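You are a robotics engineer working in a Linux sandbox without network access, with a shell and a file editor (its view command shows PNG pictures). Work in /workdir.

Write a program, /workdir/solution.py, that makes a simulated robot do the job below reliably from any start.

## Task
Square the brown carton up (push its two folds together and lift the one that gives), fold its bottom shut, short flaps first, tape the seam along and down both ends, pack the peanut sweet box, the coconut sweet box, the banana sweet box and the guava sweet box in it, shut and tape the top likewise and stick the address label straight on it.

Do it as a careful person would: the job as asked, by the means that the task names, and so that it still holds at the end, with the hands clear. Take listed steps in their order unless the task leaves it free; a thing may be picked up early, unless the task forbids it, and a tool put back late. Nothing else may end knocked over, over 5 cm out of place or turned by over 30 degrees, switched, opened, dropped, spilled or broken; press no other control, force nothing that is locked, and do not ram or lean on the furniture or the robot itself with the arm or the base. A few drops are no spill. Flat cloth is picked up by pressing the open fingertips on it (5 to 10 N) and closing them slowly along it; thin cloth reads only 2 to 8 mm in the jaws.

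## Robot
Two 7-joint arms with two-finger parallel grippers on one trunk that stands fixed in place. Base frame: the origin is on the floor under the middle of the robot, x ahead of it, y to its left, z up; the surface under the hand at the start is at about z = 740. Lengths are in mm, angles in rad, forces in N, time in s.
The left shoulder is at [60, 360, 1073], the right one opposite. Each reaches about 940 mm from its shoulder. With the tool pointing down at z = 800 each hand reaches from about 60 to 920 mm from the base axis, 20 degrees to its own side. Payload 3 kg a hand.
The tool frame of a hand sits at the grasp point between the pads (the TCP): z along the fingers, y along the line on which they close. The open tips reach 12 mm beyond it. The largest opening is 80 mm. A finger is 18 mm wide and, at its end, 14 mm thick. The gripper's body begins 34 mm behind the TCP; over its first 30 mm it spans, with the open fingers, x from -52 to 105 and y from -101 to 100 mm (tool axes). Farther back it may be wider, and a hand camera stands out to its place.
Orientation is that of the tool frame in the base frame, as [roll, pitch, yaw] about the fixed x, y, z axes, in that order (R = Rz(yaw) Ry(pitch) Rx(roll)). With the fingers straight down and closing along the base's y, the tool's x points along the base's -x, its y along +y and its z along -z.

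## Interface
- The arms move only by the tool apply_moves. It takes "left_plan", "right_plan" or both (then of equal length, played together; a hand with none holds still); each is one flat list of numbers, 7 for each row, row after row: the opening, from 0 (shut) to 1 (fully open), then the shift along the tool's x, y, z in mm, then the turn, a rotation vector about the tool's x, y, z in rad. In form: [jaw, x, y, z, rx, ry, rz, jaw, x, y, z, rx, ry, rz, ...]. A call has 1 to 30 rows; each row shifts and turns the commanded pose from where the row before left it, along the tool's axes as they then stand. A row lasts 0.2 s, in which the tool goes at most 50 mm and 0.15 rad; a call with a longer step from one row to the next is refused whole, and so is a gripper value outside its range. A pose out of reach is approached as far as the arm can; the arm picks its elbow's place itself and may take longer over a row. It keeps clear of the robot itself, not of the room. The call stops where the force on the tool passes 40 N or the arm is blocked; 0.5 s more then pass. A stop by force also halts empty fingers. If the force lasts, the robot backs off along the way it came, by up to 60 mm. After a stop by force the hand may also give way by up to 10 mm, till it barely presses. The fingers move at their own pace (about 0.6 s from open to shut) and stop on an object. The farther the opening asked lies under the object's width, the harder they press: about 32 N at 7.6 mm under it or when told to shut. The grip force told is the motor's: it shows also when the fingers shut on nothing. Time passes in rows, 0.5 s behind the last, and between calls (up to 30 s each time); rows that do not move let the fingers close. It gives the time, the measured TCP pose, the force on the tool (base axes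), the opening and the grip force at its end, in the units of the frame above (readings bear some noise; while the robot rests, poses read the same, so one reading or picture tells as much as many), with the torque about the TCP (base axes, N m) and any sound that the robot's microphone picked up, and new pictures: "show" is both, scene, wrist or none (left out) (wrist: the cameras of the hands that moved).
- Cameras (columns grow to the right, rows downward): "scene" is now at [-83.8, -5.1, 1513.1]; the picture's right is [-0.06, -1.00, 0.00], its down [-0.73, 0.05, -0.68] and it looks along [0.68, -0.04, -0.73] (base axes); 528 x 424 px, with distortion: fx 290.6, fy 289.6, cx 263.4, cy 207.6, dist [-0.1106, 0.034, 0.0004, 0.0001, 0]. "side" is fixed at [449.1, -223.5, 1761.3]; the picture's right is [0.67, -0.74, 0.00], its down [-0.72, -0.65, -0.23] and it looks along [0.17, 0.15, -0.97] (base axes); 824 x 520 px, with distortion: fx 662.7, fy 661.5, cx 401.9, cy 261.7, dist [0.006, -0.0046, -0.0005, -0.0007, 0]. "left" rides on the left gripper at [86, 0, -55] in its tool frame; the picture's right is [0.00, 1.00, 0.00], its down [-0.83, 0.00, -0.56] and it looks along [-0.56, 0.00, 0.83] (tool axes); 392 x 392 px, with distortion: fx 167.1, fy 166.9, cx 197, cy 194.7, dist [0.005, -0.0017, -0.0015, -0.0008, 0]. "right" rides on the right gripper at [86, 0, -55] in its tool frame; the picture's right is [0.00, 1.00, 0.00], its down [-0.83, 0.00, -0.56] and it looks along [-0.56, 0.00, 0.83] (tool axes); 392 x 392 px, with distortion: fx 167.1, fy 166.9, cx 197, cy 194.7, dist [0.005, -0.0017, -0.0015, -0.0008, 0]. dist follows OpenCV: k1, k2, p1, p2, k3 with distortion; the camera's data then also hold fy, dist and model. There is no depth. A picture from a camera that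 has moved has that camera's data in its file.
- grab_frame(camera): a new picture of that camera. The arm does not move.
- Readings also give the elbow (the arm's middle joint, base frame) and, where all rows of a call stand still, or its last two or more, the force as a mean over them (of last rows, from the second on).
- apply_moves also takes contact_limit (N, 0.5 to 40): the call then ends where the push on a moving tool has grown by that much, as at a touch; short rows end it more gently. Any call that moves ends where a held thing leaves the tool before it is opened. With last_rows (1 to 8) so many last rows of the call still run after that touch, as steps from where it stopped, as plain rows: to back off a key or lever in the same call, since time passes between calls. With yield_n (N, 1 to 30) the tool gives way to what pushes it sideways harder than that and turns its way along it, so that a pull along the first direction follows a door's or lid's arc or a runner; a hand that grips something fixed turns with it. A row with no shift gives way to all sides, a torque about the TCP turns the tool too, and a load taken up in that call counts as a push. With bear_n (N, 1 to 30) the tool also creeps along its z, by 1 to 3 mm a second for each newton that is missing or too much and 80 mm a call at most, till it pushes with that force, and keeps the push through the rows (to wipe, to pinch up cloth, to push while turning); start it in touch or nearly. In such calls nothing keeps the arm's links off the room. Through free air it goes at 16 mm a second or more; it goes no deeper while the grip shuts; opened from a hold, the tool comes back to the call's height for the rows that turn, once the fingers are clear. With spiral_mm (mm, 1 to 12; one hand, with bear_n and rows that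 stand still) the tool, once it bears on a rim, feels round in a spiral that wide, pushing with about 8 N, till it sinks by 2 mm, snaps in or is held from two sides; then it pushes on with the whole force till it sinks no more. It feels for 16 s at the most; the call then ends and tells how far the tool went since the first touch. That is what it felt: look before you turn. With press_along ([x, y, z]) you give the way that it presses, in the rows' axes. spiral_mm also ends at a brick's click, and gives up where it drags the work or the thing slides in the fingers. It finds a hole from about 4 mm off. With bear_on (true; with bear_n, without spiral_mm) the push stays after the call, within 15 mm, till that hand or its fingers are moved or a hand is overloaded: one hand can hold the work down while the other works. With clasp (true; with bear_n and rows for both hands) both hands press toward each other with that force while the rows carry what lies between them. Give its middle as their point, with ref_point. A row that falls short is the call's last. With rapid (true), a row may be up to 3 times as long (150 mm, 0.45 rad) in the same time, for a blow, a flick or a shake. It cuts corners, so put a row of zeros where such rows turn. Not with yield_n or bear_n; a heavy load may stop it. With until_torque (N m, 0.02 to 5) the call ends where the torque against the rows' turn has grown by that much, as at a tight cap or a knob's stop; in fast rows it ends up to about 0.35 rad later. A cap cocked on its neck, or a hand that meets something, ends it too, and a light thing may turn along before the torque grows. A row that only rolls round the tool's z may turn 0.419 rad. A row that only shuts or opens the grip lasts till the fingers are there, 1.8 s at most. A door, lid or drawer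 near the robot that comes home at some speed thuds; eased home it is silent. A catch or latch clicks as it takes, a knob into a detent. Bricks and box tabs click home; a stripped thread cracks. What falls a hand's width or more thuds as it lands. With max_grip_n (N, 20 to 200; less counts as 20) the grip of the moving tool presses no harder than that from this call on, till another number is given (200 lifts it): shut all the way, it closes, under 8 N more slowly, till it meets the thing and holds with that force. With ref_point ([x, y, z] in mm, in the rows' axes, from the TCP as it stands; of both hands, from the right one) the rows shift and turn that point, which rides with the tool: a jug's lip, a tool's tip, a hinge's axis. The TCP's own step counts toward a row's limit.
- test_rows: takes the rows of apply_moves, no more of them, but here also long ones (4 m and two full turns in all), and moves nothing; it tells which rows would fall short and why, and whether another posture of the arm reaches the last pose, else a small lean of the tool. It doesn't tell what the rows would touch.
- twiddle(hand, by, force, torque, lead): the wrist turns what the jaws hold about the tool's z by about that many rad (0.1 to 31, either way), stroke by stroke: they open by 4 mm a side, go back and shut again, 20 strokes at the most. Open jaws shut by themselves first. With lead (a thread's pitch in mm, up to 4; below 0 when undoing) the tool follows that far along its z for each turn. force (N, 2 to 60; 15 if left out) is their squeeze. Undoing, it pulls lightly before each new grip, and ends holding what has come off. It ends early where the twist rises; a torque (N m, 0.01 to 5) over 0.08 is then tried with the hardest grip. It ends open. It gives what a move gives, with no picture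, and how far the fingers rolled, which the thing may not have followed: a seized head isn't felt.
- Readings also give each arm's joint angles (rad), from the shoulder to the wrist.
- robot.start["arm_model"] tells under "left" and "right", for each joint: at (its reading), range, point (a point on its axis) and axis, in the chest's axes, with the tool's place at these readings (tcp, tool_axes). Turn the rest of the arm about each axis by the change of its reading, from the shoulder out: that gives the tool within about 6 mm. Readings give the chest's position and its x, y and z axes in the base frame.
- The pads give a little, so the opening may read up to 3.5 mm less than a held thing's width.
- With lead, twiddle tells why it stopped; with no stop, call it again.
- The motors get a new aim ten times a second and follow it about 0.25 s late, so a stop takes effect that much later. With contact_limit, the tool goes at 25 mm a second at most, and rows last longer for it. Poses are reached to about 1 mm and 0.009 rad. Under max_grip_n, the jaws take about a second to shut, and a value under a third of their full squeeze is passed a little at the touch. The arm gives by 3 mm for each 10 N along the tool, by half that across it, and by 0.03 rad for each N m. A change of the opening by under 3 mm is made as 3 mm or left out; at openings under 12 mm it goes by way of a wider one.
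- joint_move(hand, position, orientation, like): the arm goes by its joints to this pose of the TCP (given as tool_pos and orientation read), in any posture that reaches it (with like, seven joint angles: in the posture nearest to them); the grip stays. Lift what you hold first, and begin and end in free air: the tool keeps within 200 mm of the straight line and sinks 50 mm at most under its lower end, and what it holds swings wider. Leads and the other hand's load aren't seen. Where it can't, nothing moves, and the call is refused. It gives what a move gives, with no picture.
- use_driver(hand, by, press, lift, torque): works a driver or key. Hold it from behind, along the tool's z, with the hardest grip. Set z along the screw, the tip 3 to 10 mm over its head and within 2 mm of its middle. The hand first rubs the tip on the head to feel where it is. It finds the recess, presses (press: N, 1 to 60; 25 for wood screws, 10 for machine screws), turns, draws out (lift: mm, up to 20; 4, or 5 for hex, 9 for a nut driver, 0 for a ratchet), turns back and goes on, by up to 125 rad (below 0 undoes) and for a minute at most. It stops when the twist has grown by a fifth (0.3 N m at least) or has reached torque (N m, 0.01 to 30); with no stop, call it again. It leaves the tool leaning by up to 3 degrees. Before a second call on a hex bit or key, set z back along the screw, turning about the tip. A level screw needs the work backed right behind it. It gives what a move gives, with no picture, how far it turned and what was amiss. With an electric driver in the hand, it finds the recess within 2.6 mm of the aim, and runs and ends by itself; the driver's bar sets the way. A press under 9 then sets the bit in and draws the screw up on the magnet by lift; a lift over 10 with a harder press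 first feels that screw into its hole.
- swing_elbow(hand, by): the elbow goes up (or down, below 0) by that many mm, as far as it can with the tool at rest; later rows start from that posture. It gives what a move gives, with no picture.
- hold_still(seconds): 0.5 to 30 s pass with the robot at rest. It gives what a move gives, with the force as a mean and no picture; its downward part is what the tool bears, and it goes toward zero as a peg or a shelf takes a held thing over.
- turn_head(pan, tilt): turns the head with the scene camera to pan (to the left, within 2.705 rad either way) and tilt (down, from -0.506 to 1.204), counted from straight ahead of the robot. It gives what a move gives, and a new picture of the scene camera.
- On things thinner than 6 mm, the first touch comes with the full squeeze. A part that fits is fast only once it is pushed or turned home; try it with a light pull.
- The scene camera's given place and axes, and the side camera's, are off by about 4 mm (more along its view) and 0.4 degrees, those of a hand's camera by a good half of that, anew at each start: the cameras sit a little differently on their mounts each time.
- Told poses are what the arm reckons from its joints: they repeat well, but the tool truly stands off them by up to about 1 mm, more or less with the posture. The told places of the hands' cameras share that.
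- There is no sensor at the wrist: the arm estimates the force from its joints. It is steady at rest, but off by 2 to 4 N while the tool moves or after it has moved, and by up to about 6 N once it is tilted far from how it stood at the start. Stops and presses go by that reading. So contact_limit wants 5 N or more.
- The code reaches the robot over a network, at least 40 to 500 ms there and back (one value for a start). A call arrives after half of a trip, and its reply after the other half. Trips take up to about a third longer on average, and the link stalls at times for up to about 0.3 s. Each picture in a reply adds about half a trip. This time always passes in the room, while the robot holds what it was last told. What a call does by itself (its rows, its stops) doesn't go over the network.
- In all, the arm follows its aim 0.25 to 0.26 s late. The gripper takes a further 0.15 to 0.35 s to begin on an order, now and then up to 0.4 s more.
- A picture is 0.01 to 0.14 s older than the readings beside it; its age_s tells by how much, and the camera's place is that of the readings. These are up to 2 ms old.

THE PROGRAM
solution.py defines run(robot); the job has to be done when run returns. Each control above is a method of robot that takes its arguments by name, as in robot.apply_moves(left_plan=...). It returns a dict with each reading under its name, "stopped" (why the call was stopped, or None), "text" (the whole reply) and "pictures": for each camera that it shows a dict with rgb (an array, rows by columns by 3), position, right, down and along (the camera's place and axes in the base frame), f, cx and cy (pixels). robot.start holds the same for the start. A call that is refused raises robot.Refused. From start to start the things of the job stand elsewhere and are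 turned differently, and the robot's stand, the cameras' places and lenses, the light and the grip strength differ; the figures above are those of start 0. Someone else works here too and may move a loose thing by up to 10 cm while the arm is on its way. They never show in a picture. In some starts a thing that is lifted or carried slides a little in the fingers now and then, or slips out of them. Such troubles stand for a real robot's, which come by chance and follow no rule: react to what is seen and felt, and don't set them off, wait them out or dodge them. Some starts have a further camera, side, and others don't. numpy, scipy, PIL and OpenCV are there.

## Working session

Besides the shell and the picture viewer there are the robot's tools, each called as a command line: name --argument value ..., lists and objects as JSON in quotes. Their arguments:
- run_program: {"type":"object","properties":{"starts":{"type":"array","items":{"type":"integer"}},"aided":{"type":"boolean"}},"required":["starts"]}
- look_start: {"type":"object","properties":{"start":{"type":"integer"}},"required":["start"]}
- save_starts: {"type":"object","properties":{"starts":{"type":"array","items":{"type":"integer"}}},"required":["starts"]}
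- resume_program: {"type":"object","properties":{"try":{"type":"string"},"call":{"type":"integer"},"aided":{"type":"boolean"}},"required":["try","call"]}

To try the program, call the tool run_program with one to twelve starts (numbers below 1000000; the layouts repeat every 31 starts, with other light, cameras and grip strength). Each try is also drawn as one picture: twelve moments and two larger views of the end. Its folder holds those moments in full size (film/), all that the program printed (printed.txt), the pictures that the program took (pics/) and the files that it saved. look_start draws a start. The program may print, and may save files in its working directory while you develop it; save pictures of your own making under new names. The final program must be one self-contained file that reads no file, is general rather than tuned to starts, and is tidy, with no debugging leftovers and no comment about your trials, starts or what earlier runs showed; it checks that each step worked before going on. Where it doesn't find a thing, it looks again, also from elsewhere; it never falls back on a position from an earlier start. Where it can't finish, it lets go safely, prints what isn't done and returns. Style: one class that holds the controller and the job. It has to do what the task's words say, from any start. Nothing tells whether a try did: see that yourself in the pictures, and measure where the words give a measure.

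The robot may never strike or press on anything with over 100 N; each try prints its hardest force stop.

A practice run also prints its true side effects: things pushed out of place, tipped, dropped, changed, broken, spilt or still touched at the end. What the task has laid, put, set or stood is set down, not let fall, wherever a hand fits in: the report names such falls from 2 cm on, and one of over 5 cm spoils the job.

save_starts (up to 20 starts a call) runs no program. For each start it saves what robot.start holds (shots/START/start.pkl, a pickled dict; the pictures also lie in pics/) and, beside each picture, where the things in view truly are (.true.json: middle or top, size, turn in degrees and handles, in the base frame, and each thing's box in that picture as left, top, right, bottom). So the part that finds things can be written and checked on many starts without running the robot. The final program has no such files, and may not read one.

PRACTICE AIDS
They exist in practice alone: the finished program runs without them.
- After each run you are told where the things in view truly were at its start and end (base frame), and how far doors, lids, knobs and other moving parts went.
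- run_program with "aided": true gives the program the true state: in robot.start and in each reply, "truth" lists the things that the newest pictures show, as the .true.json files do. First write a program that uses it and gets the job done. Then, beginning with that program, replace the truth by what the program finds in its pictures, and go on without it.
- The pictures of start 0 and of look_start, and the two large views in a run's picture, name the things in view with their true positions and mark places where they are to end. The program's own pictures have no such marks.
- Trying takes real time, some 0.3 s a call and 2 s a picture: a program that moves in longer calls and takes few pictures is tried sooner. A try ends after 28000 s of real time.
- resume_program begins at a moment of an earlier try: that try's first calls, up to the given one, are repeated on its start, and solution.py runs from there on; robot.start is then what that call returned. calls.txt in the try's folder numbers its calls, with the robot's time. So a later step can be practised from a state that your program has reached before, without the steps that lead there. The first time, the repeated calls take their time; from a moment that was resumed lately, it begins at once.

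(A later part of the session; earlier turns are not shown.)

run_program --starts '[110,111,112,113,114,115,116,117,118,119,120,121]' --aided true

```text
start 110: the program ran to its end; ended at 1506 s after 1022 calls; force stops 0; side effects: coconut sweet box was let fall 2 cm into its place; picture: runs/104_start110/film.png
truly, at the start (base frame, mm): brown carton middle [700.0, -205.0, 742.0], turned -90.0 degrees; peanut sweet box middle [586.0, -20.0, 759.0], turned -135.0 degrees; brown carton inside top [655.0, -205.0, 818.0], turned -90.0 degrees; coconut sweet box middle [555.0, 154.0, 757.0], turned -177.0 degrees; banana sweet box middle [702.0, -22.0, 755.0], turned -149.0 degrees; guava sweet box middle [708.0, 204.0, 758.0], turned -72.0 degrees; address label middle [813.0, 60.0, 815.0], turned -90.0 degrees; label feeder middle [846.0, 60.0, 777.0], turned -90.0 degrees; brown carton left bottom flap middle [615.0, -175.0, 748.0], turned to 0.0 degrees (shut 90.0, open 0.0); brown carton front bottom flap middle [611.0, -205.0, 742.0], turned to 0.0 degrees (shut 90.0, open 0.0); brown carton back bottom flap middle [611.0, -355.0, 751.0], turned to 0.0 degrees (shut 90.0, open 0.0); brown carton left wall middle [700.0, -175.0, 748.0], turned to 2.0 degrees (shut 90.0, open 0.0); brown carton back wall middle [700.0, -355.0, 751.0], turned to 178.0 degrees (shut 90.0, open 0.0)
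truly, at the end (base frame, mm): brown carton middle [566.0, -113.0, 792.0], turned 1.0 degrees; peanut sweet box middle [624.0, -193.0, 766.0], turned -2.0 degrees; coconut sweet box middle [519.0, -201.0, 764.0], turned 0.0 degrees; banana sweet box middle [720.0, 75.0, 755.0], turned -179.0 degrees; guava sweet box middle [519.0, -192.0, 799.0], turned -179.0 degrees; address label middle [559.0, -152.0, 845.0], turned -89.0 degrees; brown carton back top flap middle [569.0, -229.0, 843.0], turned to 90.2 degrees (shut 90.0, open 0.0); brown carton left top flap middle [499.0, -191.0, 839.0], turned to 89.9 degrees (shut 90.0, open 0.0); brown carton back wall middle [569.0, -267.0, 792.0], turned to 90.4 degrees (shut 90.0, open 0.0); brown carton left wall middle [461.0, -192.0, 792.0], turned to 89.6 degrees (shut 90.0, open 0.0); brown carton front top flap middle [566.0, -151.0, 843.0], turned to 90.3 degrees (shut 90.0, open 0.0); brown carton right top flap middle [636.0, -189.0, 839.0], turned to 89.9 degrees (shut 90.0, open 0.0); brown carton back bottom flap middle [569.0, -229.0, 742.0], turned to 90.0 degrees (shut 90.0, open 0.0); brown carton left bottom flap middle [499.0, -191.0, 745.0], turned to 89.7 degrees (shut 90.0, open 0.0); red tape gun middle [712.0, -622.0, 769.0], turned 10.0 degrees
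truly, parts that move: brown carton left bottom flap turns from 90 (shut) to 0 (open) degrees: 0 at the start, 0 to 104.3 on the way, 89.7 at the end; brown carton front bottom flap turns from 90 (shut) to 0 (open) degrees: 0 at the start, -76.1 to 90.3 on the way, 90 at the end; brown carton back bottom flap turns from 90 (shut) to 0 (open) degrees: 0 at the start, -77 to 90.3 on the way, 90 at the end; brown carton left wall turns from 90 (shut) to 0 (open) degrees: 2 at the start, 2 to 135 on the way, 89.6 at the end; brown carton back wall turns from 90 (shut) to 0 (open) degrees: 178 at the start, 45 to 178 on the way, 90.4 at the end; brown carton back top flap turns from 90 (shut) to 0 (open) degrees: 0 at the start, -77 to 90.3 on the way, 90.2 at the end; brown carton right wall turns from 90 (shut) to 0 (open) degrees: 2 at the start, 2 to 135 on the way, 89.6 at the end; brown carton right top flap turns from 90 (shut) to 0 (open) degrees: -0 at the start, -0.3 to 103.6 on the way, 89.9 at the end
[tape #276 take_gun:1226 the tape gun has slid in the fingers] [tape #291 put_gun_down:1252 stopped in row 7 (right hand): the held thing left the tool] [tape #348 run_tape:1277 stopped in row 5 (right hand): the held thing left the tool] [tape #436 confirm:747 the gun has been moved] [tape #468 confirm:747 the gun has been moved] [banana #746 take_sweet:1409 stopped in row 6 (left hand): the held thing left the tool] DONE

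start 111: the program ran to its end; ended at 1669 s after 1049 calls; force stops 1, the hardest at 40 N; side effects: peanut sweet box was let fall 2 cm into its place; picture: runs/104_start111/film.png
truly, at the start (base frame, mm): brown carton middle [668.0, -228.0, 742.0], turned -99.0 degrees; peanut sweet box middle [759.0, 198.0, 759.0], turned -154.0 degrees; brown carton inside top [624.0, -221.0, 818.0], turned -99.0 degrees; coconut sweet box middle [548.0, 120.0, 757.0], turned -39.0 degrees; banana sweet box middle [626.0, 13.0, 755.0], turned 144.0 degrees; guava sweet box middle [549.0, 215.0, 758.0], turned -170.0 degrees; address label middle [813.0, 60.0, 815.0], turned -90.0 degrees; brown carton back bottom flap middle [556.0, -362.0, 751.0], turned to 0.0 degrees (shut 90.0, open 0.0); brown carton back wall middle [644.0, -376.0, 751.0], turned to 178.0 degrees (shut 90.0, open 0.0); brown carton front bottom flap middle [580.0, -214.0, 742.0], turned to 0.0 degrees (shut 90.0, open 0.0); brown carton left bottom flap middle [589.0, -185.0, 748.0], turned to 0.0 degrees (shut 90.0, open 0.0); brown carton back top flap middle [732.0, -390.0, 751.0], turned to 0.0 degrees (shut 90.0, open 0.0); brown carton left wall middle [673.0, -198.0, 748.0], turned to 2.0 degrees (shut 90.0, open 0.0); brown carton front top flap middle [755.0, -242.0, 742.0], turned to 0.0 degrees (shut 90.0, open 0.0); brown carton left top flap middle [756.0, -212.0, 748.0], turned to 0.0 degrees (shut 90.0, open 0.0); label feeder middle [846.0, 60.0, 777.0], turned -90.0 degrees
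truly, at the end (base frame, mm): brown carton middle [595.0, -85.0, 792.0], turned 1.0 degrees; peanut sweet box middle [655.0, -166.0, 766.0], turned 0.0 degrees; brown carton inside top [596.0, -162.0, 748.0], turned 1.0 degrees; coconut sweet box middle [550.0, -168.0, 764.0], turned 180.0 degrees; banana sweet box middle [652.0, -163.0, 800.0], turned -179.0 degrees; guava sweet box middle [551.0, -164.0, 799.0], turned 1.0 degrees; address label middle [588.0, -123.0, 845.0], turned -89.0 degrees; brown carton back top flap middle [597.0, -201.0, 843.0], turned to 90.2 degrees (shut 90.0, open 0.0); brown carton left top flap middle [528.0, -162.0, 839.0], turned to 89.9 degrees (shut 90.0, open 0.0); brown carton back wall middle [598.0, -239.0, 792.0], turned to 90.5 degrees (shut 90.0, open 0.0); brown carton left wall middle [490.0, -163.0, 792.0], turned to 89.5 degrees (shut 90.0, open 0.0); brown carton front top flap middle [596.0, -123.0, 843.0], turned to 90.3 degrees (shut 90.0, open 0.0); brown carton right top flap middle [665.0, -161.0, 839.0], turned to 89.9 degrees (shut 90.0, open 0.0); brown carton back bottom flap middle [597.0, -201.0, 742.0], turned to 90.0 degrees (shut 90.0, open 0.0); brown carton left bottom flap middle [528.0, -162.0, 745.0], turned to 89.7 degrees (shut 90.0, open 0.0)
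truly, parts that move: brown carton back bottom flap turns from 90 (shut) to 0 (open) degrees: 0 at the start, -77.5 to 90.3 on the way, 90 at the end; brown carton back wall turns from 90 (shut) to 0 (open) degrees: 178 at the start, 45 to 178 on the way, 90.5 at the end; brown carton front bottom flap turns from 90 (shut) to 0 (open) degrees: 0 at the start, -75.8 to 90.3 on the way, 90 at the end; brown carton left bottom flap turns from 90 (shut) to 0 (open) degrees: 0 at the start, 0 to 104.7 on the way, 89.7 at the end; brown carton back top flap turns from 90 (shut) to 0 (open) degrees: 0 at the start, -76.6 to 90.3 on the way, 90.2 at the end; brown carton left wall turns from 90 (shut) to 0 (open) degrees: 2 at the start, 2 to 135 on the way, 89.5 at the end; brown carton front top flap turns from 90 (shut) to 0 (open) degrees: 0 at the start, -76.2 to 90.3 on the way, 90.3 at the end; brown carton left top flap turns from 90 (shut) to 0 (open) degrees: 0 at the start, 0 to 102.2 on the way, 89.9 at the end
[square_up #114 take_sweet:1409 stopped in row 7 (left hand): the held thing left the tool] [tape #331 run_tape:1277 stopped in row 6 (right hand): the held thing left the tool] [tape #408 bear:510 stopped in row 8 (right hand): the force on the tool passed its limit at 40] [tape #533 tape:1315 the tape gun has slid in the fingers] DONE

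start 112: the program ran to its end; ended at 638 s after 599 calls; force stops 0; side effects: none; picture: runs/104_start112/film.png
truly, at the start (base frame, mm): brown carton middle [726.0, -192.0, 742.0], turned -88.0 degrees; peanut sweet box middle [595.0, 27.0, 759.0], turned 65.0 degrees; brown carton inside top [682.0, -194.0, 818.0], turned -88.0 degrees; coconut sweet box middle [565.0, 163.0, 757.0], turned -75.0 degrees; banana sweet box middle [680.0, 24.0, 755.0], turned -88.0 degrees; guava sweet box middle [692.0, 195.0, 758.0], turned -98.0 degrees; address label middle [762.0, 45.0, 815.0], turned -97.0 degrees; brown carton front bottom flap middle [638.0, -195.0, 742.0], turned to 0.0 degrees (shut 90.0, open 0.0); brown carton left bottom flap middle [641.0, -165.0, 748.0], turned to 0.0 degrees (shut 90.0, open 0.0); brown carton back bottom flap middle [643.0, -345.0, 751.0], turned to 0.0 degrees (shut 90.0, open 0.0); brown carton left wall middle [725.0, -162.0, 748.0], turned to 2.0 degrees (shut 90.0, open 0.0); brown carton back wall middle [731.0, -342.0, 751.0], turned to 178.0 degrees (shut 90.0, open 0.0); label feeder middle [795.0, 40.0, 777.0], turned -97.0 degrees; brown carton left top flap middle [810.0, -160.0, 748.0], turned to 0.0 degrees (shut 90.0, open 0.0); brown carton front top flap middle [815.0, -189.0, 742.0], turned to 0.0 degrees (shut 90.0, open 0.0); brown carton back top flap middle [820.0, -339.0, 751.0], turned to 0.0 degrees (shut 90.0, open 0.0)
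truly, at the end (base frame, mm): brown carton middle [600.0, -85.0, 866.0], turned -177.0 degrees; peanut sweet box middle [580.0, 300.0, 759.0], turned 0.0 degrees; brown carton inside top [603.0, -161.0, 911.0], turned -177.0 degrees; coconut sweet box middle [565.0, 163.0, 757.0], turned -75.0 degrees; banana sweet box middle [804.0, 198.0, 755.0], turned -90.0 degrees; guava sweet box middle [692.0, 195.0, 758.0], turned -98.0 degrees; address label middle [762.0, 45.0, 815.0], turned -97.0 degrees; brown carton back bottom flap middle [602.0, -264.0, 945.0], turned to -42.6 degrees (shut 90.0, open 0.0); brown carton right bottom flap middle [493.0, -166.0, 951.0], turned to -0.0 degrees (shut 90.0, open 0.0); brown carton back wall middle [601.0, -238.0, 866.0], turned to 92.5 degrees (shut 90.0, open 0.0); brown carton right wall middle [493.0, -167.0, 866.0], turned to 87.5 degrees (shut 90.0, open 0.0); brown carton back top flap middle [601.0, -238.0, 778.0], turned to 0.1 degrees (shut 90.0, open 0.0); brown carton right top flap middle [493.0, -166.0, 782.0], turned to 0.0 degrees (shut 90.0, open 0.0); brown carton left bottom flap middle [707.0, -156.0, 951.0], turned to 0.0 degrees (shut 90.0, open 0.0); brown carton front bottom flap middle [598.0, -59.0, 946.0], turned to -41.8 degrees (shut 90.0, open 0.0)
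truly, parts that move: brown carton front bottom flap turns from 90 (shut) to 0 (open) degrees: 0 at the start, -76.1 to 0.8 on the way, -41.8 at the end; brown carton left bottom flap turns from 90 (shut) to 0 (open) degrees: 0 at the start, 0 to 0 on the way, 0 at the end; brown carton back bottom flap turns from 90 (shut) to 0 (open) degrees: 0 at the start, -77.2 to 0.5 on the way, -42.6 at the end; brown carton left wall turns from 90 (shut) to 0 (open) degrees: 2 at the start, 2 to 135 on the way, 87.5 at the end; brown carton back wall turns from 90 (shut) to 0 (open) degrees: 178 at the start, 45 to 178 on the way, 92.5 at the end; brown carton left top flap turns from 90 (shut) to 0 (open) degrees: 0 at the start, 0 to 0 on the way, -0 at the end; brown carton front top flap turns from 90 (shut) to 0 (open) degrees: 0 at the start, 0 to 1.3 on the way, 1.2 at the end; brown carton back top flap turns from 90 (shut) to 0 (open) degrees: 0 at the start, 0 to 0.1 on the way, 0.1 at the end
[survey #125 find:739 the guava cannot be seen clearly] [survey #195 find:739 the guava cannot be seen clearly] [spread_flaps #457 fit_carton:788 the carton does not stand as it should] [spread_flaps #487 fit_carton:788 the carton does not stand as it should] [spread_flaps #519 fit_carton:788 the carton does not stand as it should] [spread_flaps #551 fit_carton:788 the carton does not stand as it should] [spread_flaps #583 fit_carton:788 the carton does not stand as it should] FAILED spread_flaps

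start 113: the program ran to its end; ended at 1064 s after 818 calls; force stops 0; side effects: coconut sweet box was let fall 2 cm into its place; picture: runs/104_start113/film.png
truly, at the start (base frame, mm): brown carton middle [701.0, -321.0, 742.0], turned -98.0 degrees; peanut sweet box middle [642.0, -98.0, 759.0], turned -86.0 degrees; brown carton inside top [657.0, -314.0, 818.0], turned -98.0 degrees; coconut sweet box middle [558.0, 207.0, 757.0], turned 64.0 degrees; banana sweet box middle [528.0, -104.0, 755.0], turned -70.0 degrees; guava sweet box middle [612.0, 55.0, 758.0], turned 163.0 degrees; address label middle [788.0, -42.0, 815.0], turned -85.0 degrees; brown carton back bottom flap middle [592.0, -456.0, 751.0], turned to 0.0 degrees (shut 90.0, open 0.0); brown carton front bottom flap middle [613.0, -308.0, 742.0], turned to 0.0 degrees (shut 90.0, open 0.0); brown carton left bottom flap middle [621.0, -278.0, 748.0], turned to 0.0 degrees (shut 90.0, open 0.0); label feeder middle [821.0, -39.0, 777.0], turned -85.0 degrees; brown carton right bottom flap middle [591.0, -486.0, 744.0], turned to -0.0 degrees (shut 90.0, open 0.0); brown carton back wall middle [679.0, -469.0, 751.0], turned to 178.0 degrees (shut 90.0, open 0.0); brown carton left wall middle [705.0, -291.0, 748.0], turned to 2.0 degrees (shut 90.0, open 0.0); brown carton back top flap middle [767.0, -482.0, 751.0], turned to 0.0 degrees (shut 90.0, open 0.0); brown carton left top flap middle [789.0, -303.0, 748.0], turned to 0.0 degrees (shut 90.0, open 0.0)
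truly, at the end (base frame, mm): brown carton middle [572.0, -125.0, 792.0], turned 0.0 degrees; peanut sweet box middle [629.0, -205.0, 766.0], turned -1.0 degrees; brown carton inside top [572.0, -202.0, 748.0], turned 0.0 degrees; coconut sweet box middle [524.0, -205.0, 764.0], turned 1.0 degrees; banana sweet box middle [630.0, -199.0, 800.0], turned 0.0 degrees; guava sweet box middle [521.0, -200.0, 799.0], turned 1.0 degrees; address label middle [566.0, -163.0, 845.0], turned -89.0 degrees; brown carton back top flap middle [573.0, -241.0, 843.0], turned to 90.2 degrees (shut 90.0, open 0.0); brown carton left top flap middle [504.0, -203.0, 839.0], turned to 89.9 degrees (shut 90.0, open 0.0); brown carton back wall middle [573.0, -279.0, 792.0], turned to 90.2 degrees (shut 90.0, open 0.0); brown carton left wall middle [465.0, -203.0, 792.0], turned to 89.8 degrees (shut 90.0, open 0.0); brown carton front top flap middle [572.0, -164.0, 843.0], turned to 90.2 degrees (shut 90.0, open 0.0); brown carton right top flap middle [641.0, -202.0, 839.0], turned to 89.9 degrees (shut 90.0, open 0.0); brown carton back bottom flap middle [573.0, -241.0, 742.0], turned to 90.0 degrees (shut 90.0, open 0.0); brown carton left bottom flap middle [504.0, -203.0, 745.0], turned to 89.7 degrees (shut 90.0, open 0.0); red tape gun middle [674.0, -671.0, 769.0], turned 12.0 degrees
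truly, parts that move: brown carton back bottom flap turns from 90 (shut) to 0 (open) degrees: 0 at the start, -77.3 to 90.3 on the way, 90 at the end; brown carton front bottom flap turns from 90 (shut) to 0 (open) degrees: 0 at the start, -74.2 to 90.3 on the way, 90 at the end; brown carton left bottom flap turns from 90 (shut) to 0 (open) degrees: 0 at the start, 0 to 105.4 on the way, 89.7 at the end; brown carton right bottom flap turns from 90 (shut) to 0 (open) degrees: -0 at the start, -0 to 100.4 on the way, 89.7 at the end; brown carton back wall turns from 90 (shut) to 0 (open) degrees: 178 at the start, 45 to 178 on the way, 90.2 at the end; brown carton left wall turns from 90 (shut) to 0 (open) degrees: 2 at the start, 2 to 135 on the way, 89.8 at the end; brown carton back top flap turns from 90 (shut) to 0 (open) degrees: 0 at the start, -75.7 to 90.3 on the way, 90.2 at the end; brown carton left top flap turns from 90 (shut) to 0 (open) degrees: 0 at the start, 0 to 102 on the way, 89.9 at the end
DONE

start 114: the program ran to its end; ended at 1177 s after 843 calls; force stops 0; side effects: none; picture: runs/104_start114/film.png
truly, at the start (base frame, mm): brown carton middle [563.0, -313.0, 742.0], turned -25.0 degrees; peanut sweet box middle [594.0, -37.0, 759.0], turned 121.0 degrees; brown carton inside top [544.0, -354.0, 818.0], turned -25.0 degrees; coconut sweet box middle [498.0, 162.0, 757.0], turned -109.0 degrees; banana sweet box middle [452.0, -155.0, 755.0], turned -73.0 degrees; guava sweet box middle [656.0, 189.0, 758.0], turned 141.0 degrees; address label middle [770.0, 44.0, 815.0], turned -61.0 degrees; brown carton left wall middle [536.0, -300.0, 748.0], turned to 2.0 degrees (shut 90.0, open 0.0); brown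 carton left bottom flap middle [500.0, -377.0, 748.0], turned to 0.0 degrees (shut 90.0, open 0.0); brown carton front bottom flap middle [525.0, -394.0, 742.0], turned to 0.0 degrees (shut 90.0, open 0.0); brown carton left top flap middle [572.0, -224.0, 748.0], turned to 0.0 degrees (shut 90.0, open 0.0); brown carton front top flap middle [601.0, -233.0, 742.0], turned to 0.0 degrees (shut 90.0, open 0.0); brown carton back wall middle [699.0, -377.0, 751.0], turned to 178.0 degrees (shut 90.0, open 0.0); brown carton back bottom flap middle [661.0, -458.0, 751.0], turned to 0.0 degrees (shut 90.0, open 0.0); brown carton back top flap middle [737.0, -297.0, 751.0], turned to 0.0 degrees (shut 90.0, open 0.0); label feeder middle [799.0, 60.0, 777.0], turned -61.0 degrees
truly, at the end (base frame, mm): brown carton middle [532.0, -147.0, 866.0], turned -178.0 degrees; peanut sweet box middle [566.0, 277.0, 759.0], turned 135.0 degrees; brown carton inside top [535.0, -224.0, 911.0], turned -178.0 degrees; coconut sweet box middle [498.0, 162.0, 757.0], turned -109.0 degrees; banana sweet box middle [469.0, 27.0, 755.0], turned -135.0 degrees; guava sweet box middle [656.0, 189.0, 758.0], turned 141.0 degrees; address label middle [770.0, 44.0, 815.0], turned -61.0 degrees; brown carton back bottom flap middle [535.0, -263.0, 917.0], turned to 90.0 degrees (shut 90.0, open 0.0); brown carton back wall middle [536.0, -301.0, 866.0], turned to 90.3 degrees (shut 90.0, open 0.0); brown carton right bottom flap middle [466.0, -226.0, 913.0], turned to 89.7 degrees (shut 90.0, open 0.0); brown carton right wall middle [427.0, -227.0, 866.0], turned to 89.7 degrees (shut 90.0, open 0.0); red tape gun middle [565.0, -511.0, 786.0], turned -7.0 degrees; brown carton front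 bottom flap middle [533.0, -186.0, 917.0], turned to 90.0 degrees (shut 90.0, open 0.0); brown carton left bottom flap middle [603.0, -222.0, 913.0], turned to 89.7 degrees (shut 90.0, open 0.0); brown carton back top flap middle [536.0, -300.0, 778.0], turned to 1.4 degrees (shut 90.0, open 0.0); brown carton right top flap middle [427.0, -227.0, 782.0], turned to 0.0 degrees (shut 90.0, open 0.0)
truly, parts that move: brown carton left wall turns from 90 (shut) to 0 (open) degrees: 2 at the start, 2 to 135 on the way, 89.7 at the end; brown carton left bottom flap turns from 90 (shut) to 0 (open) degrees: 0 at the start, 0 to 105.2 on the way, 89.7 at the end; brown carton front bottom flap turns from 90 (shut) to 0 (open) degrees: 0 at the start, -76.1 to 90.3 on the way, 90 at the end; brown carton left top flap turns from 90 (shut) to 0 (open) degrees: 0 at the start, 0 to 0.3 on the way, 0.3 at the end; brown carton front top flap turns from 90 (shut) to 0 (open) degrees: 0 at the start, 0 to 1.5 on the way, 0.9 at the end; brown carton back wall turns from 90 (shut) to 0 (open) degrees: 178 at the start, 45 to 178 on the way, 90.3 at the end; brown carton back bottom flap turns from 90 (shut) to 0 (open) degrees: 0 at the start, -76.7 to 90.3 on the way, 90 at the end; brown carton back top flap turns from 90 (shut) to 0 (open) degrees: 0 at the start, -0.1 to 2.2 on the way, 1.4 at the end
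[tape #365 take_gun:1222 stopped in row 7 (right hand): the held thing left the tool] [tape #468 put_gun_down:1252 stopped in row 28 (right hand): the held thing left the tool] [return_gun #539 search:724 not found: gun] [return_gun #611 search:724 not found: gun] [return_gun #682 search:724 not found: gun] [return_gun #756 search:724 not found: gun] [return_gun #827 search:724 not found: gun] FAILED return_gun

start 115: the program ran to its end; ended at 245 s after 200 calls; force stops 0; side effects: none; picture: runs/104_start115/film.png
truly, at the start (base frame, mm): brown carton middle [556.0, -105.0, 742.0], turned -90.0 degrees; peanut sweet box middle [448.0, 73.0, 759.0], turned -55.0 degrees; brown carton inside top [512.0, -105.0, 818.0], turned -90.0 degrees; coconut sweet box middle [478.0, 246.0, 757.0], turned -126.0 degrees; banana sweet box middle [556.0, 143.0, 755.0], turned -169.0 degrees; guava sweet box middle [770.0, 1.0, 758.0], turned 15.0 degrees; address label middle [713.0, 110.0, 815.0], turned -90.0 degrees; brown carton back wall middle [555.0, -255.0, 751.0], turned to 178.0 degrees (shut 90.0, open 0.0); brown carton back bottom flap middle [466.0, -255.0, 751.0], turned to 0.0 degrees (shut 90.0, open 0.0); brown carton left wall middle [556.0, -75.0, 748.0], turned to 2.0 degrees (shut 90.0, open 0.0); brown carton front bottom flap middle [467.0, -105.0, 742.0], turned to 0.0 degrees (shut 90.0, open 0.0); label feeder middle [746.0, 110.0, 777.0], turned -90.0 degrees; brown carton left bottom flap middle [472.0, -75.0, 748.0], turned to 0.0 degrees (shut 90.0, open 0.0); brown carton back top flap middle [644.0, -256.0, 751.0], turned to 0.0 degrees (shut 90.0, open 0.0); brown carton front top flap middle [645.0, -106.0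, 742.0], turned to 0.0 degrees (shut 90.0, open 0.0); brown carton left top flap middle [641.0, -76.0, 748.0], turned to 0.0 degrees (shut 90.0, open 0.0)
truly, at the end (base frame, mm): peanut sweet box middle [607.0, 300.0, 759.0], turned 0.0 degrees; brown carton inside top [512.0, -105.0, 818.0], turned -90.0 degrees; coconut sweet box middle [478.0, 246.0, 757.0], turned -126.0 degrees; banana sweet box middle [556.0, 143.0, 755.0], turned -169.0 degrees; guava sweet box middle [770.0, 1.0, 758.0], turned 15.0 degrees; address label middle [713.0, 110.0, 815.0], turned -90.0 degrees; red tape gun middle [614.0, -566.0, 769.0], turned 10.0 degrees; brown carton back bottom flap middle [466.0, -255.0, 751.0], turned to 0.0 degrees (shut 90.0, open 0.0); brown carton back wall middle [555.0, -255.0, 751.0], turned to 178.0 degrees (shut 90.0, open 0.0); brown carton back top flap middle [644.0, -256.0, 751.0], turned to 0.0 degrees (shut 90.0, open 0.0)
truly, parts that move: brown carton back wall turns from 90 (shut) to 0 (open) degrees: 178 at the start, 178 to 178 on the way, 178 at the end; brown carton back bottom flap turns from 90 (shut) to 0 (open) degrees: 0 at the start, 0 to 0 on the way, 0 at the end; brown carton left wall turns from 90 (shut) to 0 (open) degrees: 2 at the start, 2 to 2 on the way, 2 at the end; brown carton front bottom flap turns from 90 (shut) to 0 (open) degrees: 0 at the start, 0 to 0 on the way, 0 at the end; brown carton left bottom flap turns from 90 (shut) to 0 (open) degrees: 0 at the start, 0 to 0 on the way, 0 at the end; brown carton back top flap turns from 90 (shut) to 0 (open) degrees: 0 at the start, 0 to 0 on the way, 0 at the end; brown carton front top flap turns from 90 (shut) to 0 (open) degrees: 0 at the start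, 0 to 0 on the way, 0 at the end; brown carton left top flap turns from 90 (shut) to 0 (open) degrees: 0 at the start, 0 to 0 on the way, 0 at the end
[square_up #67 confirm:747 the guava has been moved] [square_up #96 confirm:747 the guava has been moved] [square_up #125 confirm:747 the guava has been moved] [square_up #155 confirm:747 the guava has been moved] [square_up #184 confirm:747 the guava has been moved] FAILED square_up

start 116: the program ran to its end; ended at 736 s after 592 calls; force stops 0; side effects: none; picture: runs/104_start116/film.png
truly, at the start (base frame, mm): brown carton middle [719.0, -199.0, 742.0], turned -73.0 degrees; peanut sweet box middle [564.0, -46.0, 759.0], turned -106.0 degrees; brown carton inside top [676.0, -212.0, 818.0], turned -73.0 degrees; coconut sweet box middle [621.0, 314.0, 757.0], turned 111.0 degrees; banana sweet box middle [640.0, 90.0, 755.0], turned -68.0 degrees; guava sweet box middle [780.0, 295.0, 758.0], turned 87.0 degrees; address label middle [832.0, 93.0, 815.0], turned -69.0 degrees; brown carton left bottom flap middle [629.0, -196.0, 748.0], turned to 0.0 degrees (shut 90.0, open 0.0); brown carton front bottom flap middle [634.0, -225.0, 742.0], turned to 0.0 degrees (shut 90.0, open 0.0); brown carton back bottom flap middle [678.0, -369.0, 751.0], turned to 0.0 degrees (shut 90.0, open 0.0); brown carton left wall middle [710.0, -170.0, 748.0], turned to 2.0 degrees (shut 90.0, open 0.0); label feeder middle [863.0, 104.0, 777.0], turned -69.0 degrees; brown carton back wall middle [763.0, -342.0, 751.0], turned to 178.0 degrees (shut 90.0, open 0.0); brown carton left top flap middle [791.0, -145.0, 748.0], turned to 0.0 degrees (shut 90.0, open 0.0); brown carton front top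 flap middle [804.0, -173.0, 742.0], turned to 0.0 degrees (shut 90.0, open 0.0)
truly, at the end (base frame, mm): brown carton middle [605.0, -71.0, 866.0], turned -180.0 degrees; peanut sweet box middle [553.0, 176.0, 759.0], turned -135.0 degrees; brown carton inside top [605.0, -148.0, 911.0], turned -180.0 degrees; coconut sweet box middle [621.0, 314.0, 757.0], turned 111.0 degrees; banana sweet box middle [640.0, 90.0, 755.0], turned -68.0 degrees; guava sweet box middle [780.0, 295.0, 758.0], turned 87.0 degrees; address label middle [832.0, 93.0, 815.0], turned -69.0 degrees; brown carton back bottom flap middle [605.0, -195.0, 941.0], turned to 52.1 degrees (shut 90.0, open 0.0); brown carton back wall middle [605.0, -225.0, 866.0], turned to 90.3 degrees (shut 90.0, open 0.0); brown carton right bottom flap middle [536.0, -148.0, 915.0], turned to 87.3 degrees (shut 90.0, open 0.0); brown carton right wall middle [498.0, -148.0, 866.0], turned to 89.7 degrees (shut 90.0, open 0.0); brown carton back top flap middle [605.0, -224.0, 778.0], turned to 1.4 degrees (shut 90.0, open 0.0); brown carton front bottom flap middle [605.0, -101.0, 941.0], turned to 52.2 degrees (shut 90.0, open 0.0); brown carton left bottom flap middle [674.0, -148.0, 915.0], turned to 87.3 degrees (shut 90.0, open 0.0); brown carton right top flap middle [498.0, -148.0, 782.0], turned to -0.0 degrees (shut 90.0, open 0.0)
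truly, parts that move: brown carton left bottom flap turns from 90 (shut) to 0 (open) degrees: 0 at the start, 0 to 105.8 on the way, 87.3 at the end; brown carton front bottom flap turns from 90 (shut) to 0 (open) degrees: 0 at the start, -75.9 to 90.3 on the way, 52.2 at the end; brown carton back bottom flap turns from 90 (shut) to 0 (open) degrees: 0 at the start, -75.6 to 90.3 on the way, 52.1 at the end; brown carton left wall turns from 90 (shut) to 0 (open) degrees: 2 at the start, 2 to 135 on the way, 89.7 at the end; brown carton back wall turns from 90 (shut) to 0 (open) degrees: 178 at the start, 45 to 178 on the way, 90.3 at the end; brown carton left top flap turns from 90 (shut) to 0 (open) degrees: 0 at the start, 0 to 0 on the way, 0 at the end; brown carton front top flap turns from 90 (shut) to 0 (open) degrees: 0 at the start, 0 to 1.4 on the way, 1.3 at the end; brown carton back top flap turns from 90 (shut) to 0 (open) degrees: 0 at the start, -0.1 to 1.9 on the way, 1.4 at the end
[tape #287 run_tape:1277 stopped in row 4 (right hand): the held thing left the tool] [tape #360 search:724 not found: gun] [tape #432 search:724 not found: gun] [tape #504 search:724 not found: gun] [tape #576 search:724 not found: gun] FAILED tape

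start 117: the program ran to its end; ended at 1362 s after 812 calls; force stops 0; side effects: peanut sweet box was let fall 2 cm into its place; picture: runs/104_start117/film.png
truly, at the start (base frame, mm): peanut sweet box middle [352.0, 32.0, 759.0], turned -167.0 degrees; brown carton inside top [426.0, -219.0, 818.0], turned 20.0 degrees; coconut sweet box middle [306.0, 219.0, 757.0], turned -173.0 degrees; banana sweet box middle [416.0, 143.0, 755.0], turned 15.0 degrees; guava sweet box middle [424.0, 241.0, 758.0], turned -140.0 degrees; address label middle [624.0, 111.0, 815.0], turned -83.0 degrees; brown carton back bottom flap middle [582.0, -209.0, 751.0], turned to 0.0 degrees (shut 90.0, open 0.0); label feeder middle [657.0, 115.0, 777.0], turned -83.0 degrees; brown carton back wall middle [551.0, -125.0, 751.0], turned to 178.0 degrees (shut 90.0, open 0.0); brown carton front bottom flap middle [441.0, -260.0, 742.0], turned to 0.0 degrees (shut 90.0, open 0.0); brown carton left bottom flap middle [411.0, -267.0, 748.0], turned to 0.0 degrees (shut 90.0, open 0.0); brown carton left wall middle [382.0, -187.0, 748.0], turned to 2.0 degrees (shut 90.0, open 0.0); brown carton back top flap middle [521.0, -42.0, 751.0], turned to 0.0 degrees (shut 90.0, open 0.0); leaflet middle [851.0, -180.0, 873.0], turned -90.0 degrees; red tape gun middle [485.0, -483.0, 769.0], turned 24.0 degrees; brown carton front top flap middle [380.0, -93.0, 742.0], turned to 0.0 degrees (shut 90.0, open 0.0)
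truly, at the end (base frame, mm): brown carton middle [502.0, -103.0, 792.0], turned 1.0 degrees; peanut sweet box middle [562.0, -184.0, 766.0], turned 179.0 degrees; brown carton inside top [503.0, -180.0, 748.0], turned 1.0 degrees; coconut sweet box middle [447.0, -187.0, 764.0], turned 3.0 degrees; banana sweet box middle [560.0, -182.0, 800.0], turned 0.0 degrees; guava sweet box middle [456.0, -184.0, 799.0], turned 180.0 degrees; address label middle [624.0, 111.0, 815.0], turned -83.0 degrees; red tape gun middle [485.0, -487.0, 769.0], turned 24.0 degrees; brown carton back wall middle [504.0, -257.0, 792.0], turned to 90.2 degrees (shut 90.0, open 0.0); brown carton back top flap middle [504.0, -226.0, 866.0], turned to 52.2 degrees (shut 90.0, open 0.0); brown carton left top flap middle [434.0, -180.0, 841.0], turned to 87.2 degrees (shut 90.0, open 0.0); brown carton back bottom flap middle [504.0, -218.0, 742.0], turned to 90.0 degrees (shut 90.0, open 0.0); brown carton left wall middle [396.0, -181.0, 792.0], turned to 89.8 degrees (shut 90.0, open 0.0); brown carton right top flap middle [572.0, -179.0, 841.0], turned to 87.2 degrees (shut 90.0, open 0.0); brown carton left bottom flap middle [434.0, -180.0, 745.0], turned to 89.7 degrees (shut 90.0, open 0.0); brown carton front top flap middle [502.0, -133.0, 866.0], turned to 52.2 degrees (shut 90.0, open 0.0)
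truly, parts that move: brown carton back bottom flap turns from 90 (shut) to 0 (open) degrees: 0 at the start, -76.6 to 90.3 on the way, 90 at the end; brown carton back wall turns from 90 (shut) to 0 (open) degrees: 178 at the start, 45 to 178 on the way, 90.2 at the end; brown carton front bottom flap turns from 90 (shut) to 0 (open) degrees: 0 at the start, -75.7 to 90.3 on the way, 90 at the end; brown carton left bottom flap turns from 90 (shut) to 0 (open) degrees: 0 at the start, 0 to 105.5 on the way, 89.7 at the end; brown carton left wall turns from 90 (shut) to 0 (open) degrees: 2 at the start, 2 to 135 on the way, 89.8 at the end; brown carton back top flap turns from 90 (shut) to 0 (open) degrees: 0 at the start, -77.3 to 90.3 on the way, 52.2 at the end; brown carton front top flap turns from 90 (shut) to 0 (open) degrees: 0 at the start, -77 to 90.3 on the way, 52.2 at the end; brown carton left top flap turns from 90 (shut) to 0 (open) degrees: 0 at the start, 0 to 104.8 on the way, 87.2 at the end
[tape2 #794  out of reach: right hand would fall short: row 1, 2, 3 (row 1: joint 5, 6 a] [tape2 #795  out of reach: right hand would fall short: row 1, 2, 3, 4 (row 1: joint 5, ] [tape2 #798 park:540 out of reach: right hand would fall short: row 1, 2, 3, 4, 5, 6, 7 (row 1: ] [tape2 #799 park:540 out of reach: right hand would fall short: row 1, 2, 3, 4, 5, 6, 7 (row 1: ] [tape2 #808  out of reach: right hand would fall short: row 1, 2, 3 (row 1: joint 5, 6 a] [tape2 #809  out of reach: right hand would fall short: row 1, 2, 3, 4 (row 1: joint 5, ] [tape2 #812 park:540 out of reach: right hand would fall short: row 1, 2, 3, 4, 5, 6, 7 (row 1: ] FAILED tape2

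start 118: the program ran to its end; ended at 1091 s after 835 calls; force stops 0; side effects: none; picture: runs/104_start118/film.png
truly, at the start (base frame, mm): brown carton middle [546.0, -188.0, 742.0], turned -103.0 degrees; peanut sweet box middle [512.0, 31.0, 759.0], turned -92.0 degrees; brown carton inside top [502.0, -178.0, 818.0], turned -103.0 degrees; coconut sweet box middle [480.0, 176.0, 757.0], turned -54.0 degrees; banana sweet box middle [606.0, 58.0, 755.0], turned 172.0 degrees; guava sweet box middle [610.0, 163.0, 758.0], turned 178.0 degrees; address label middle [715.0, 177.0, 815.0], turned -90.0 degrees; brown carton back wall middle [511.0, -334.0, 751.0], turned to 178.0 degrees (shut 90.0, open 0.0); brown carton back top flap middle [597.0, -355.0, 751.0], turned to 0.0 degrees (shut 90.0, open 0.0); brown carton back bottom flap middle [425.0, -314.0, 751.0], turned to 0.0 degrees (shut 90.0, open 0.0); brown carton front top flap middle [632.0, -209.0, 742.0], turned to 0.0 degrees (shut 90.0, open 0.0); brown carton left top flap middle [635.0, -179.0, 748.0], turned to 0.0 degrees (shut 90.0, open 0.0); brown carton left wall middle [553.0, -159.0, 748.0], turned to 2.0 degrees (shut 90.0, open 0.0); label feeder middle [748.0, 176.0, 777.0], turned -90.0 degrees; brown carton front bottom flap middle [459.0, -168.0, 742.0], turned to 0.0 degrees (shut 90.0, open 0.0); brown carton left bottom flap middle [470.0, -140.0, 748.0], turned to 0.0 degrees (shut 90.0, open 0.0)
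truly, at the end (base frame, mm): brown carton middle [561.0, -110.0, 792.0], turned 0.0 degrees; peanut sweet box middle [619.0, -184.0, 766.0], turned -178.0 degrees; brown carton inside top [562.0, -187.0, 748.0], turned 0.0 degrees; coconut sweet box middle [508.0, -193.0, 764.0], turned -179.0 degrees; banana sweet box middle [600.0, 56.0, 755.0], turned 170.0 degrees; guava sweet box middle [511.0, -187.0, 799.0], turned 0.0 degrees; address label middle [715.0, 177.0, 815.0], turned -90.0 degrees; brown carton back top flap middle [562.0, -226.0, 843.0], turned to 90.3 degrees (shut 90.0, open 0.0); brown carton left top flap middle [493.0, -187.0, 839.0], turned to 90.0 degrees (shut 90.0, open 0.0); brown carton back wall middle [563.0, -264.0, 792.0], turned to 90.2 degrees (shut 90.0, open 0.0); brown carton left wall middle [455.0, -187.0, 792.0], turned to 89.8 degrees (shut 90.0, open 0.0); brown carton front top flap middle [562.0, -148.0, 843.0], turned to 90.3 degrees (shut 90.0, open 0.0); brown carton back bottom flap middle [562.0, -226.0, 742.0], turned to 90.0 degrees (shut 90.0, open 0.0); brown carton left bottom flap middle [493.0, -187.0, 745.0], turned to 89.7 degrees (shut 90.0, open 0.0); red tape gun middle [712.0, -580.0, 769.0], turned -6.0 degrees
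truly, parts that move: brown carton back wall turns from 90 (shut) to 0 (open) degrees: 178 at the start, 45 to 178 on the way, 90.2 at the end; brown carton back top flap turns from 90 (shut) to 0 (open) degrees: 0 at the start, -76.5 to 90.3 on the way, 90.3 at the end; brown carton back bottom flap turns from 90 (shut) to 0 (open) degrees: 0 at the start, -76.8 to 90.3 on the way, 90 at the end; brown carton front top flap turns from 90 (shut) to 0 (open) degrees: 0 at the start, -76.6 to 90.3 on the way, 90.3 at the end; brown carton left top flap turns from 90 (shut) to 0 (open) degrees: 0 at the start, 0 to 103 on the way, 90 at the end; brown carton left wall turns from 90 (shut) to 0 (open) degrees: 2 at the start, 2 to 135 on the way, 89.8 at the end; brown carton front bottom flap turns from 90 (shut) to 0 (open) degrees: 0 at the start, -76.1 to 90.3 on the way, 90 at the end; brown carton left bottom flap turns from 90 (shut) to 0 (open) degrees: 0 at the start, 0 to 105.4 on the way, 89.7 at the end
[coconut #405 take_sweet:1403 stopped in row 9 (left hand): the force on the tool changed by as much as w] [banana #475 take_sweet:1409 stopped in row 6 (left hand): the held thing left the tool] [lay_label #698 confirm:747 the label has been moved] [lay_label #728 confirm:747 the label has been moved] [lay_label #758 confirm:747 the label has been moved] [lay_label #788 confirm:747 the label has been moved] [lay_label #818 confirm:747 the label has been moved] FAILED lay_label

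start 119: the program ran to its end; ended at 898 s after 701 calls; force stops 2, the hardest at 58 N; side effects: none; picture: runs/104_start119/film.png
truly, at the start (base frame, mm): peanut sweet box middle [334.0, 4.0, 759.0], turned 135.0 degrees; brown carton inside top [365.0, -241.0, 818.0], turned -101.0 degrees; coconut sweet box middle [362.0, 251.0, 757.0], turned 3.0 degrees; banana sweet box middle [500.0, -29.0, 755.0], turned -153.0 degrees; guava sweet box middle [402.0, 109.0, 758.0], turned 1.0 degrees; address label middle [634.0, -29.0, 815.0], turned -72.0 degrees; brown carton back top flap middle [469.0, -413.0, 751.0], turned to 0.0 degrees (shut 90.0, open 0.0); label feeder middle [665.0, -18.0, 777.0], turned -72.0 degrees; brown carton back wall middle [381.0, -396.0, 751.0], turned to 178.0 degrees (shut 90.0, open 0.0); brown carton front top flap middle [496.0, -265.0, 742.0], turned to 0.0 degrees (shut 90.0, open 0.0); brown carton left top flap middle [498.0, -235.0, 748.0], turned to 0.0 degrees (shut 90.0, open 0.0); red tape gun middle [542.0, -594.0, 769.0], turned -1.0 degrees; brown carton left wall middle [415.0, -219.0, 748.0], turned to 2.0 degrees (shut 90.0, open 0.0); brown carton back bottom flap middle [294.0, -380.0, 751.0], turned to 0.0 degrees (shut 90.0, open 0.0); leaflet middle [842.0, -332.0, 873.0], turned -89.0 degrees; brown carton front bottom flap middle [322.0, -232.0, 742.0], turned to 0.0 degrees (shut 90.0, open 0.0)
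truly, at the end (base frame, mm): brown carton middle [502.0, -184.0, 866.0], turned -179.0 degrees; peanut sweet box middle [310.0, 26.0, 759.0], turned 45.0 degrees; brown carton inside top [504.0, -260.0, 911.0], turned -179.0 degrees; coconut sweet box middle [362.0, 251.0, 757.0], turned 3.0 degrees; banana sweet box middle [533.0, 100.0, 755.0], turned -180.0 degrees; guava sweet box middle [402.0, 109.0, 758.0], turned 1.0 degrees; address label middle [634.0, -29.0, 815.0], turned -72.0 degrees; brown carton back bottom flap middle [505.0, -299.0, 917.0], turned to 90.3 degrees (shut 90.0, open 0.0); brown carton back wall middle [506.0, -337.0, 866.0], turned to 90.1 degrees (shut 90.0, open 0.0); brown carton right bottom flap middle [435.0, -262.0, 913.0], turned to 90.0 degrees (shut 90.0, open 0.0); brown carton right wall middle [397.0, -263.0, 866.0], turned to 89.9 degrees (shut 90.0, open 0.0); brown carton left bottom flap middle [572.0, -259.0, 913.0], turned to 90.0 degrees (shut 90.0, open 0.0); brown carton front bottom flap middle [503.0, -222.0, 917.0], turned to 90.3 degrees (shut 90.0, open 0.0); brown carton back top flap middle [505.0, -336.0, 778.0], turned to 1.4 degrees (shut 90.0, open 0.0); brown carton left wall middle [611.0, -258.0, 866.0], turned to 89.9 degrees (shut 90.0, open 0.0); brown carton right top flap middle [397.0, -263.0, 782.0], turned to 0.0 degrees (shut 90.0, open 0.0)
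truly, parts that move: brown carton back top flap turns from 90 (shut) to 0 (open) degrees: 0 at the start, 0 to 2 on the way, 1.4 at the end; brown carton back wall turns from 90 (shut) to 0 (open) degrees: 178 at the start, 45 to 178 on the way, 90.1 at the end; brown carton front top flap turns from 90 (shut) to 0 (open) degrees: 0 at the start, -0.6 to 1.4 on the way, 0.2 at the end; brown carton left top flap turns from 90 (shut) to 0 (open) degrees: 0 at the start, 0 to 0 on the way, -0 at the end; brown carton left wall turns from 90 (shut) to 0 (open) degrees: 2 at the start, 2 to 135 on the way, 89.9 at the end; brown carton back bottom flap turns from 90 (shut) to 0 (open) degrees: 0 at the start, -79.4 to 90.3 on the way, 90.3 at the end; brown carton front bottom flap turns from 90 (shut) to 0 (open) degrees: 0 at the start, -77.5 to 90.3 on the way, 90.3 at the end; brown carton right top flap turns from 90 (shut) to 0 (open) degrees: -0 at the start, -0 to -0 on the way, 0 at the end
[tape #417 tape:1315 the tape gun has slid in the fingers] [tape #528 tape:1315 the tape gun has slid in the fingers] [tape #555 hold_seam:1132 stopped in row 12 (left hand): the force on the tool passed its limit at 56] [tape #583 hold_seam:1132 stopped in row 12 (left hand): the force on the tool passed its limit at 58] [tape #685 tape:1315 the tape gun has slid in the fingers] FAILED tape

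start 120: the program ran to its end; ended at 1237 s after 856 calls; force stops 1, the hardest at 40 N; side effects: coconut sweet box was let fall 3 cm into its place; picture: runs/104_start120/film.png
truly, at the start (base frame, mm): brown carton middle [710.0, -268.0, 742.0], turned -64.0 degrees; peanut sweet box middle [545.0, 35.0, 759.0], turned 92.0 degrees; brown carton inside top [670.0, -287.0, 818.0], turned -64.0 degrees; coconut sweet box middle [653.0, 146.0, 757.0], turned 175.0 degrees; banana sweet box middle [684.0, -66.0, 755.0], turned 116.0 degrees; guava sweet box middle [698.0, 55.0, 758.0], turned 149.0 degrees; address label middle [869.0, -38.0, 815.0], turned -90.0 degrees; brown carton left bottom flap middle [621.0, -278.0, 748.0], turned to 0.0 degrees (shut 90.0, open 0.0); brown carton front bottom flap middle [630.0, -307.0, 742.0], turned to 0.0 degrees (shut 90.0, open 0.0); brown carton left wall middle [697.0, -241.0, 748.0], turned to 2.0 degrees (shut 90.0, open 0.0); brown carton back bottom flap middle [696.0, -441.0, 751.0], turned to 0.0 degrees (shut 90.0, open 0.0); brown carton back wall middle [776.0, -403.0, 751.0], turned to 178.0 degrees (shut 90.0, open 0.0); brown carton left top flap middle [774.0, -203.0, 748.0], turned to 0.0 degrees (shut 90.0, open 0.0); brown carton front top flap middle [790.0, -229.0, 742.0], turned to 0.0 degrees (shut 90.0, open 0.0); brown carton back top flap middle [856.0, -364.0, 751.0], turned to 0.0 degrees (shut 90.0, open 0.0); label feeder middle [902.0, -38.0, 777.0], turned -90.0 degrees
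truly, at the end (base frame, mm): brown carton middle [606.0, -105.0, 792.0], turned 0.0 degrees; peanut sweet box middle [666.0, -183.0, 766.0], turned 180.0 degrees; brown carton inside top [606.0, -181.0, 748.0], turned 0.0 degrees; coconut sweet box middle [556.0, -187.0, 764.0], turned 1.0 degrees; banana sweet box middle [660.0, -182.0, 800.0], turned -180.0 degrees; guava sweet box middle [556.0, -182.0, 799.0], turned 0.0 degrees; address label middle [596.0, -143.0, 845.0], turned -90.0 degrees; brown carton back top flap middle [606.0, -220.0, 843.0], turned to 90.2 degrees (shut 90.0, open 0.0); brown carton left top flap middle [537.0, -182.0, 839.0], turned to 89.9 degrees (shut 90.0, open 0.0); brown carton back wall middle [606.0, -258.0, 792.0], turned to 90.1 degrees (shut 90.0, open 0.0); brown carton left wall middle [499.0, -182.0, 792.0], turned to 89.9 degrees (shut 90.0, open 0.0); brown carton front top flap middle [606.0, -143.0, 843.0], turned to 90.3 degrees (shut 90.0, open 0.0); brown carton right top flap middle [675.0, -181.0, 839.0], turned to 89.9 degrees (shut 90.0, open 0.0); brown carton left bottom flap middle [537.0, -182.0, 745.0], turned to 89.7 degrees (shut 90.0, open 0.0); brown carton back bottom flap middle [606.0, -220.0, 742.0], turned to 90.0 degrees (shut 90.0, open 0.0)
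truly, parts that move: brown carton left bottom flap turns from 90 (shut) to 0 (open) degrees: 0 at the start, 0 to 102.4 on the way, 89.7 at the end; brown carton front bottom flap turns from 90 (shut) to 0 (open) degrees: 0 at the start, -75.1 to 90.3 on the way, 90 at the end; brown carton left wall turns from 90 (shut) to 0 (open) degrees: 2 at the start, 2 to 135 on the way, 89.9 at the end; brown carton back bottom flap turns from 90 (shut) to 0 (open) degrees: 0 at the start, -76.1 to 90.3 on the way, 90 at the end; brown carton back wall turns from 90 (shut) to 0 (open) degrees: 178 at the start, 45 to 178 on the way, 90.1 at the end; brown carton left top flap turns from 90 (shut) to 0 (open) degrees: 0 at the start, 0 to 103.8 on the way, 89.9 at the end; brown carton front top flap turns from 90 (shut) to 0 (open) degrees: 0 at the start, -74.6 to 90.3 on the way, 90.3 at the end; brown carton back top flap turns from 90 (shut) to 0 (open) degrees: 0 at the start, -76.9 to 90.3 on the way, 90.2 at the end
[square_up #43 confirm:747 the peanut has been moved] [lay_label #770 take_label:1528 stopped in row 2 (left hand): the force on the tool passed its limit at 40 ] DONE

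start 121: the program ran to its end; ended at 1018 s after 749 calls; force stops 1, the hardest at 40 N; side effects: none; picture: runs/104_start121/film.png
truly, at the start (base frame, mm): brown carton middle [700.0, -55.0, 742.0], turned -90.0 degrees; peanut sweet box middle [581.0, 97.0, 759.0], turned 94.0 degrees; brown carton inside top [655.0, -55.0, 818.0], turned -90.0 degrees; coconut sweet box middle [579.0, 263.0, 757.0], turned 178.0 degrees; banana sweet box middle [742.0, 343.0, 755.0], turned -61.0 degrees; guava sweet box middle [583.0, 342.0, 758.0], turned 164.0 degrees; address label middle [813.0, 210.0, 815.0], turned -90.0 degrees; brown carton back bottom flap middle [611.0, -205.0, 751.0], turned to 0.0 degrees (shut 90.0, open 0.0); brown carton back wall middle [700.0, -205.0, 751.0], turned to 178.0 degrees (shut 90.0, open 0.0); brown carton front bottom flap middle [611.0, -55.0, 742.0], turned to 0.0 degrees (shut 90.0, open 0.0); brown carton left bottom flap middle [615.0, -25.0, 748.0], turned to 0.0 degrees (shut 90.0, open 0.0); brown carton left wall middle [700.0, -25.0, 748.0], turned to 2.0 degrees (shut 90.0, open 0.0); brown carton back top flap middle [789.0, -205.0, 751.0], turned to 0.0 degrees (shut 90.0, open 0.0); brown carton front top flap middle [789.0, -55.0, 742.0], turned to 0.0 degrees (shut 90.0, open 0.0); brown carton left top flap middle [785.0, -25.0, 748.0], turned to 0.0 degrees (shut 90.0, open 0.0); red tape gun middle [714.0, -466.0, 769.0], turned 10.0 degrees
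truly, at the end (base frame, mm): brown carton middle [608.0, -67.0, 792.0], turned 1.0 degrees; peanut sweet box middle [668.0, -142.0, 766.0], turned -180.0 degrees; brown carton inside top [608.0, -144.0, 748.0], turned 1.0 degrees; coconut sweet box middle [561.0, -147.0, 764.0], turned 179.0 degrees; banana sweet box middle [665.0, -143.0, 800.0], turned 1.0 degrees; guava sweet box middle [560.0, -143.0, 799.0], turned 0.0 degrees; address label middle [600.0, -103.0, 845.0], turned -89.0 degrees; brown carton back top flap middle [609.0, -182.0, 843.0], turned to 90.3 degrees (shut 90.0, open 0.0); brown carton left top flap middle [540.0, -144.0, 839.0], turned to 90.0 degrees (shut 90.0, open 0.0); brown carton back wall middle [609.0, -221.0, 792.0], turned to 90.2 degrees (shut 90.0, open 0.0); brown carton left wall middle [502.0, -145.0, 792.0], turned to 89.8 degrees (shut 90.0, open 0.0); red tape gun middle [716.0, -470.0, 769.0], turned 10.0 degrees
truly, parts that move: brown carton back bottom flap turns from 90 (shut) to 0 (open) degrees: 0 at the start, -76.2 to 90.3 on the way, 90 at the end; brown carton back wall turns from 90 (shut) to 0 (open) degrees: 178 at the start, 45 to 178 on the way, 90.2 at the end; brown carton front bottom flap turns from 90 (shut) to 0 (open) degrees: 0 at the start, -75 to 90.3 on the way, 90 at the end; brown carton left bottom flap turns from 90 (shut) to 0 (open) degrees: 0 at the start, 0 to 103.5 on the way, 89.7 at the end; brown carton left wall turns from 90 (shut) to 0 (open) degrees: 2 at the start, 2 to 135 on the way, 89.8 at the end; brown carton back top flap turns from 90 (shut) to 0 (open) degrees: 0 at the start, -75.3 to 90.3 on the way, 90.3 at the end; brown carton front top flap turns from 90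 (shut) to 0 (open) degrees: 0 at the start, -74.7 to 90.3 on the way, 90.3 at the end; brown carton left top flap turns from 90 (shut) to 0 (open) degrees: 0 at the start, 0 to 102.8 on the way, 90 at the end
[lay_label #666 take_label:1528 stopped in row 1 (left hand): the force on the tool passed its limit at 40 ] DONE
```

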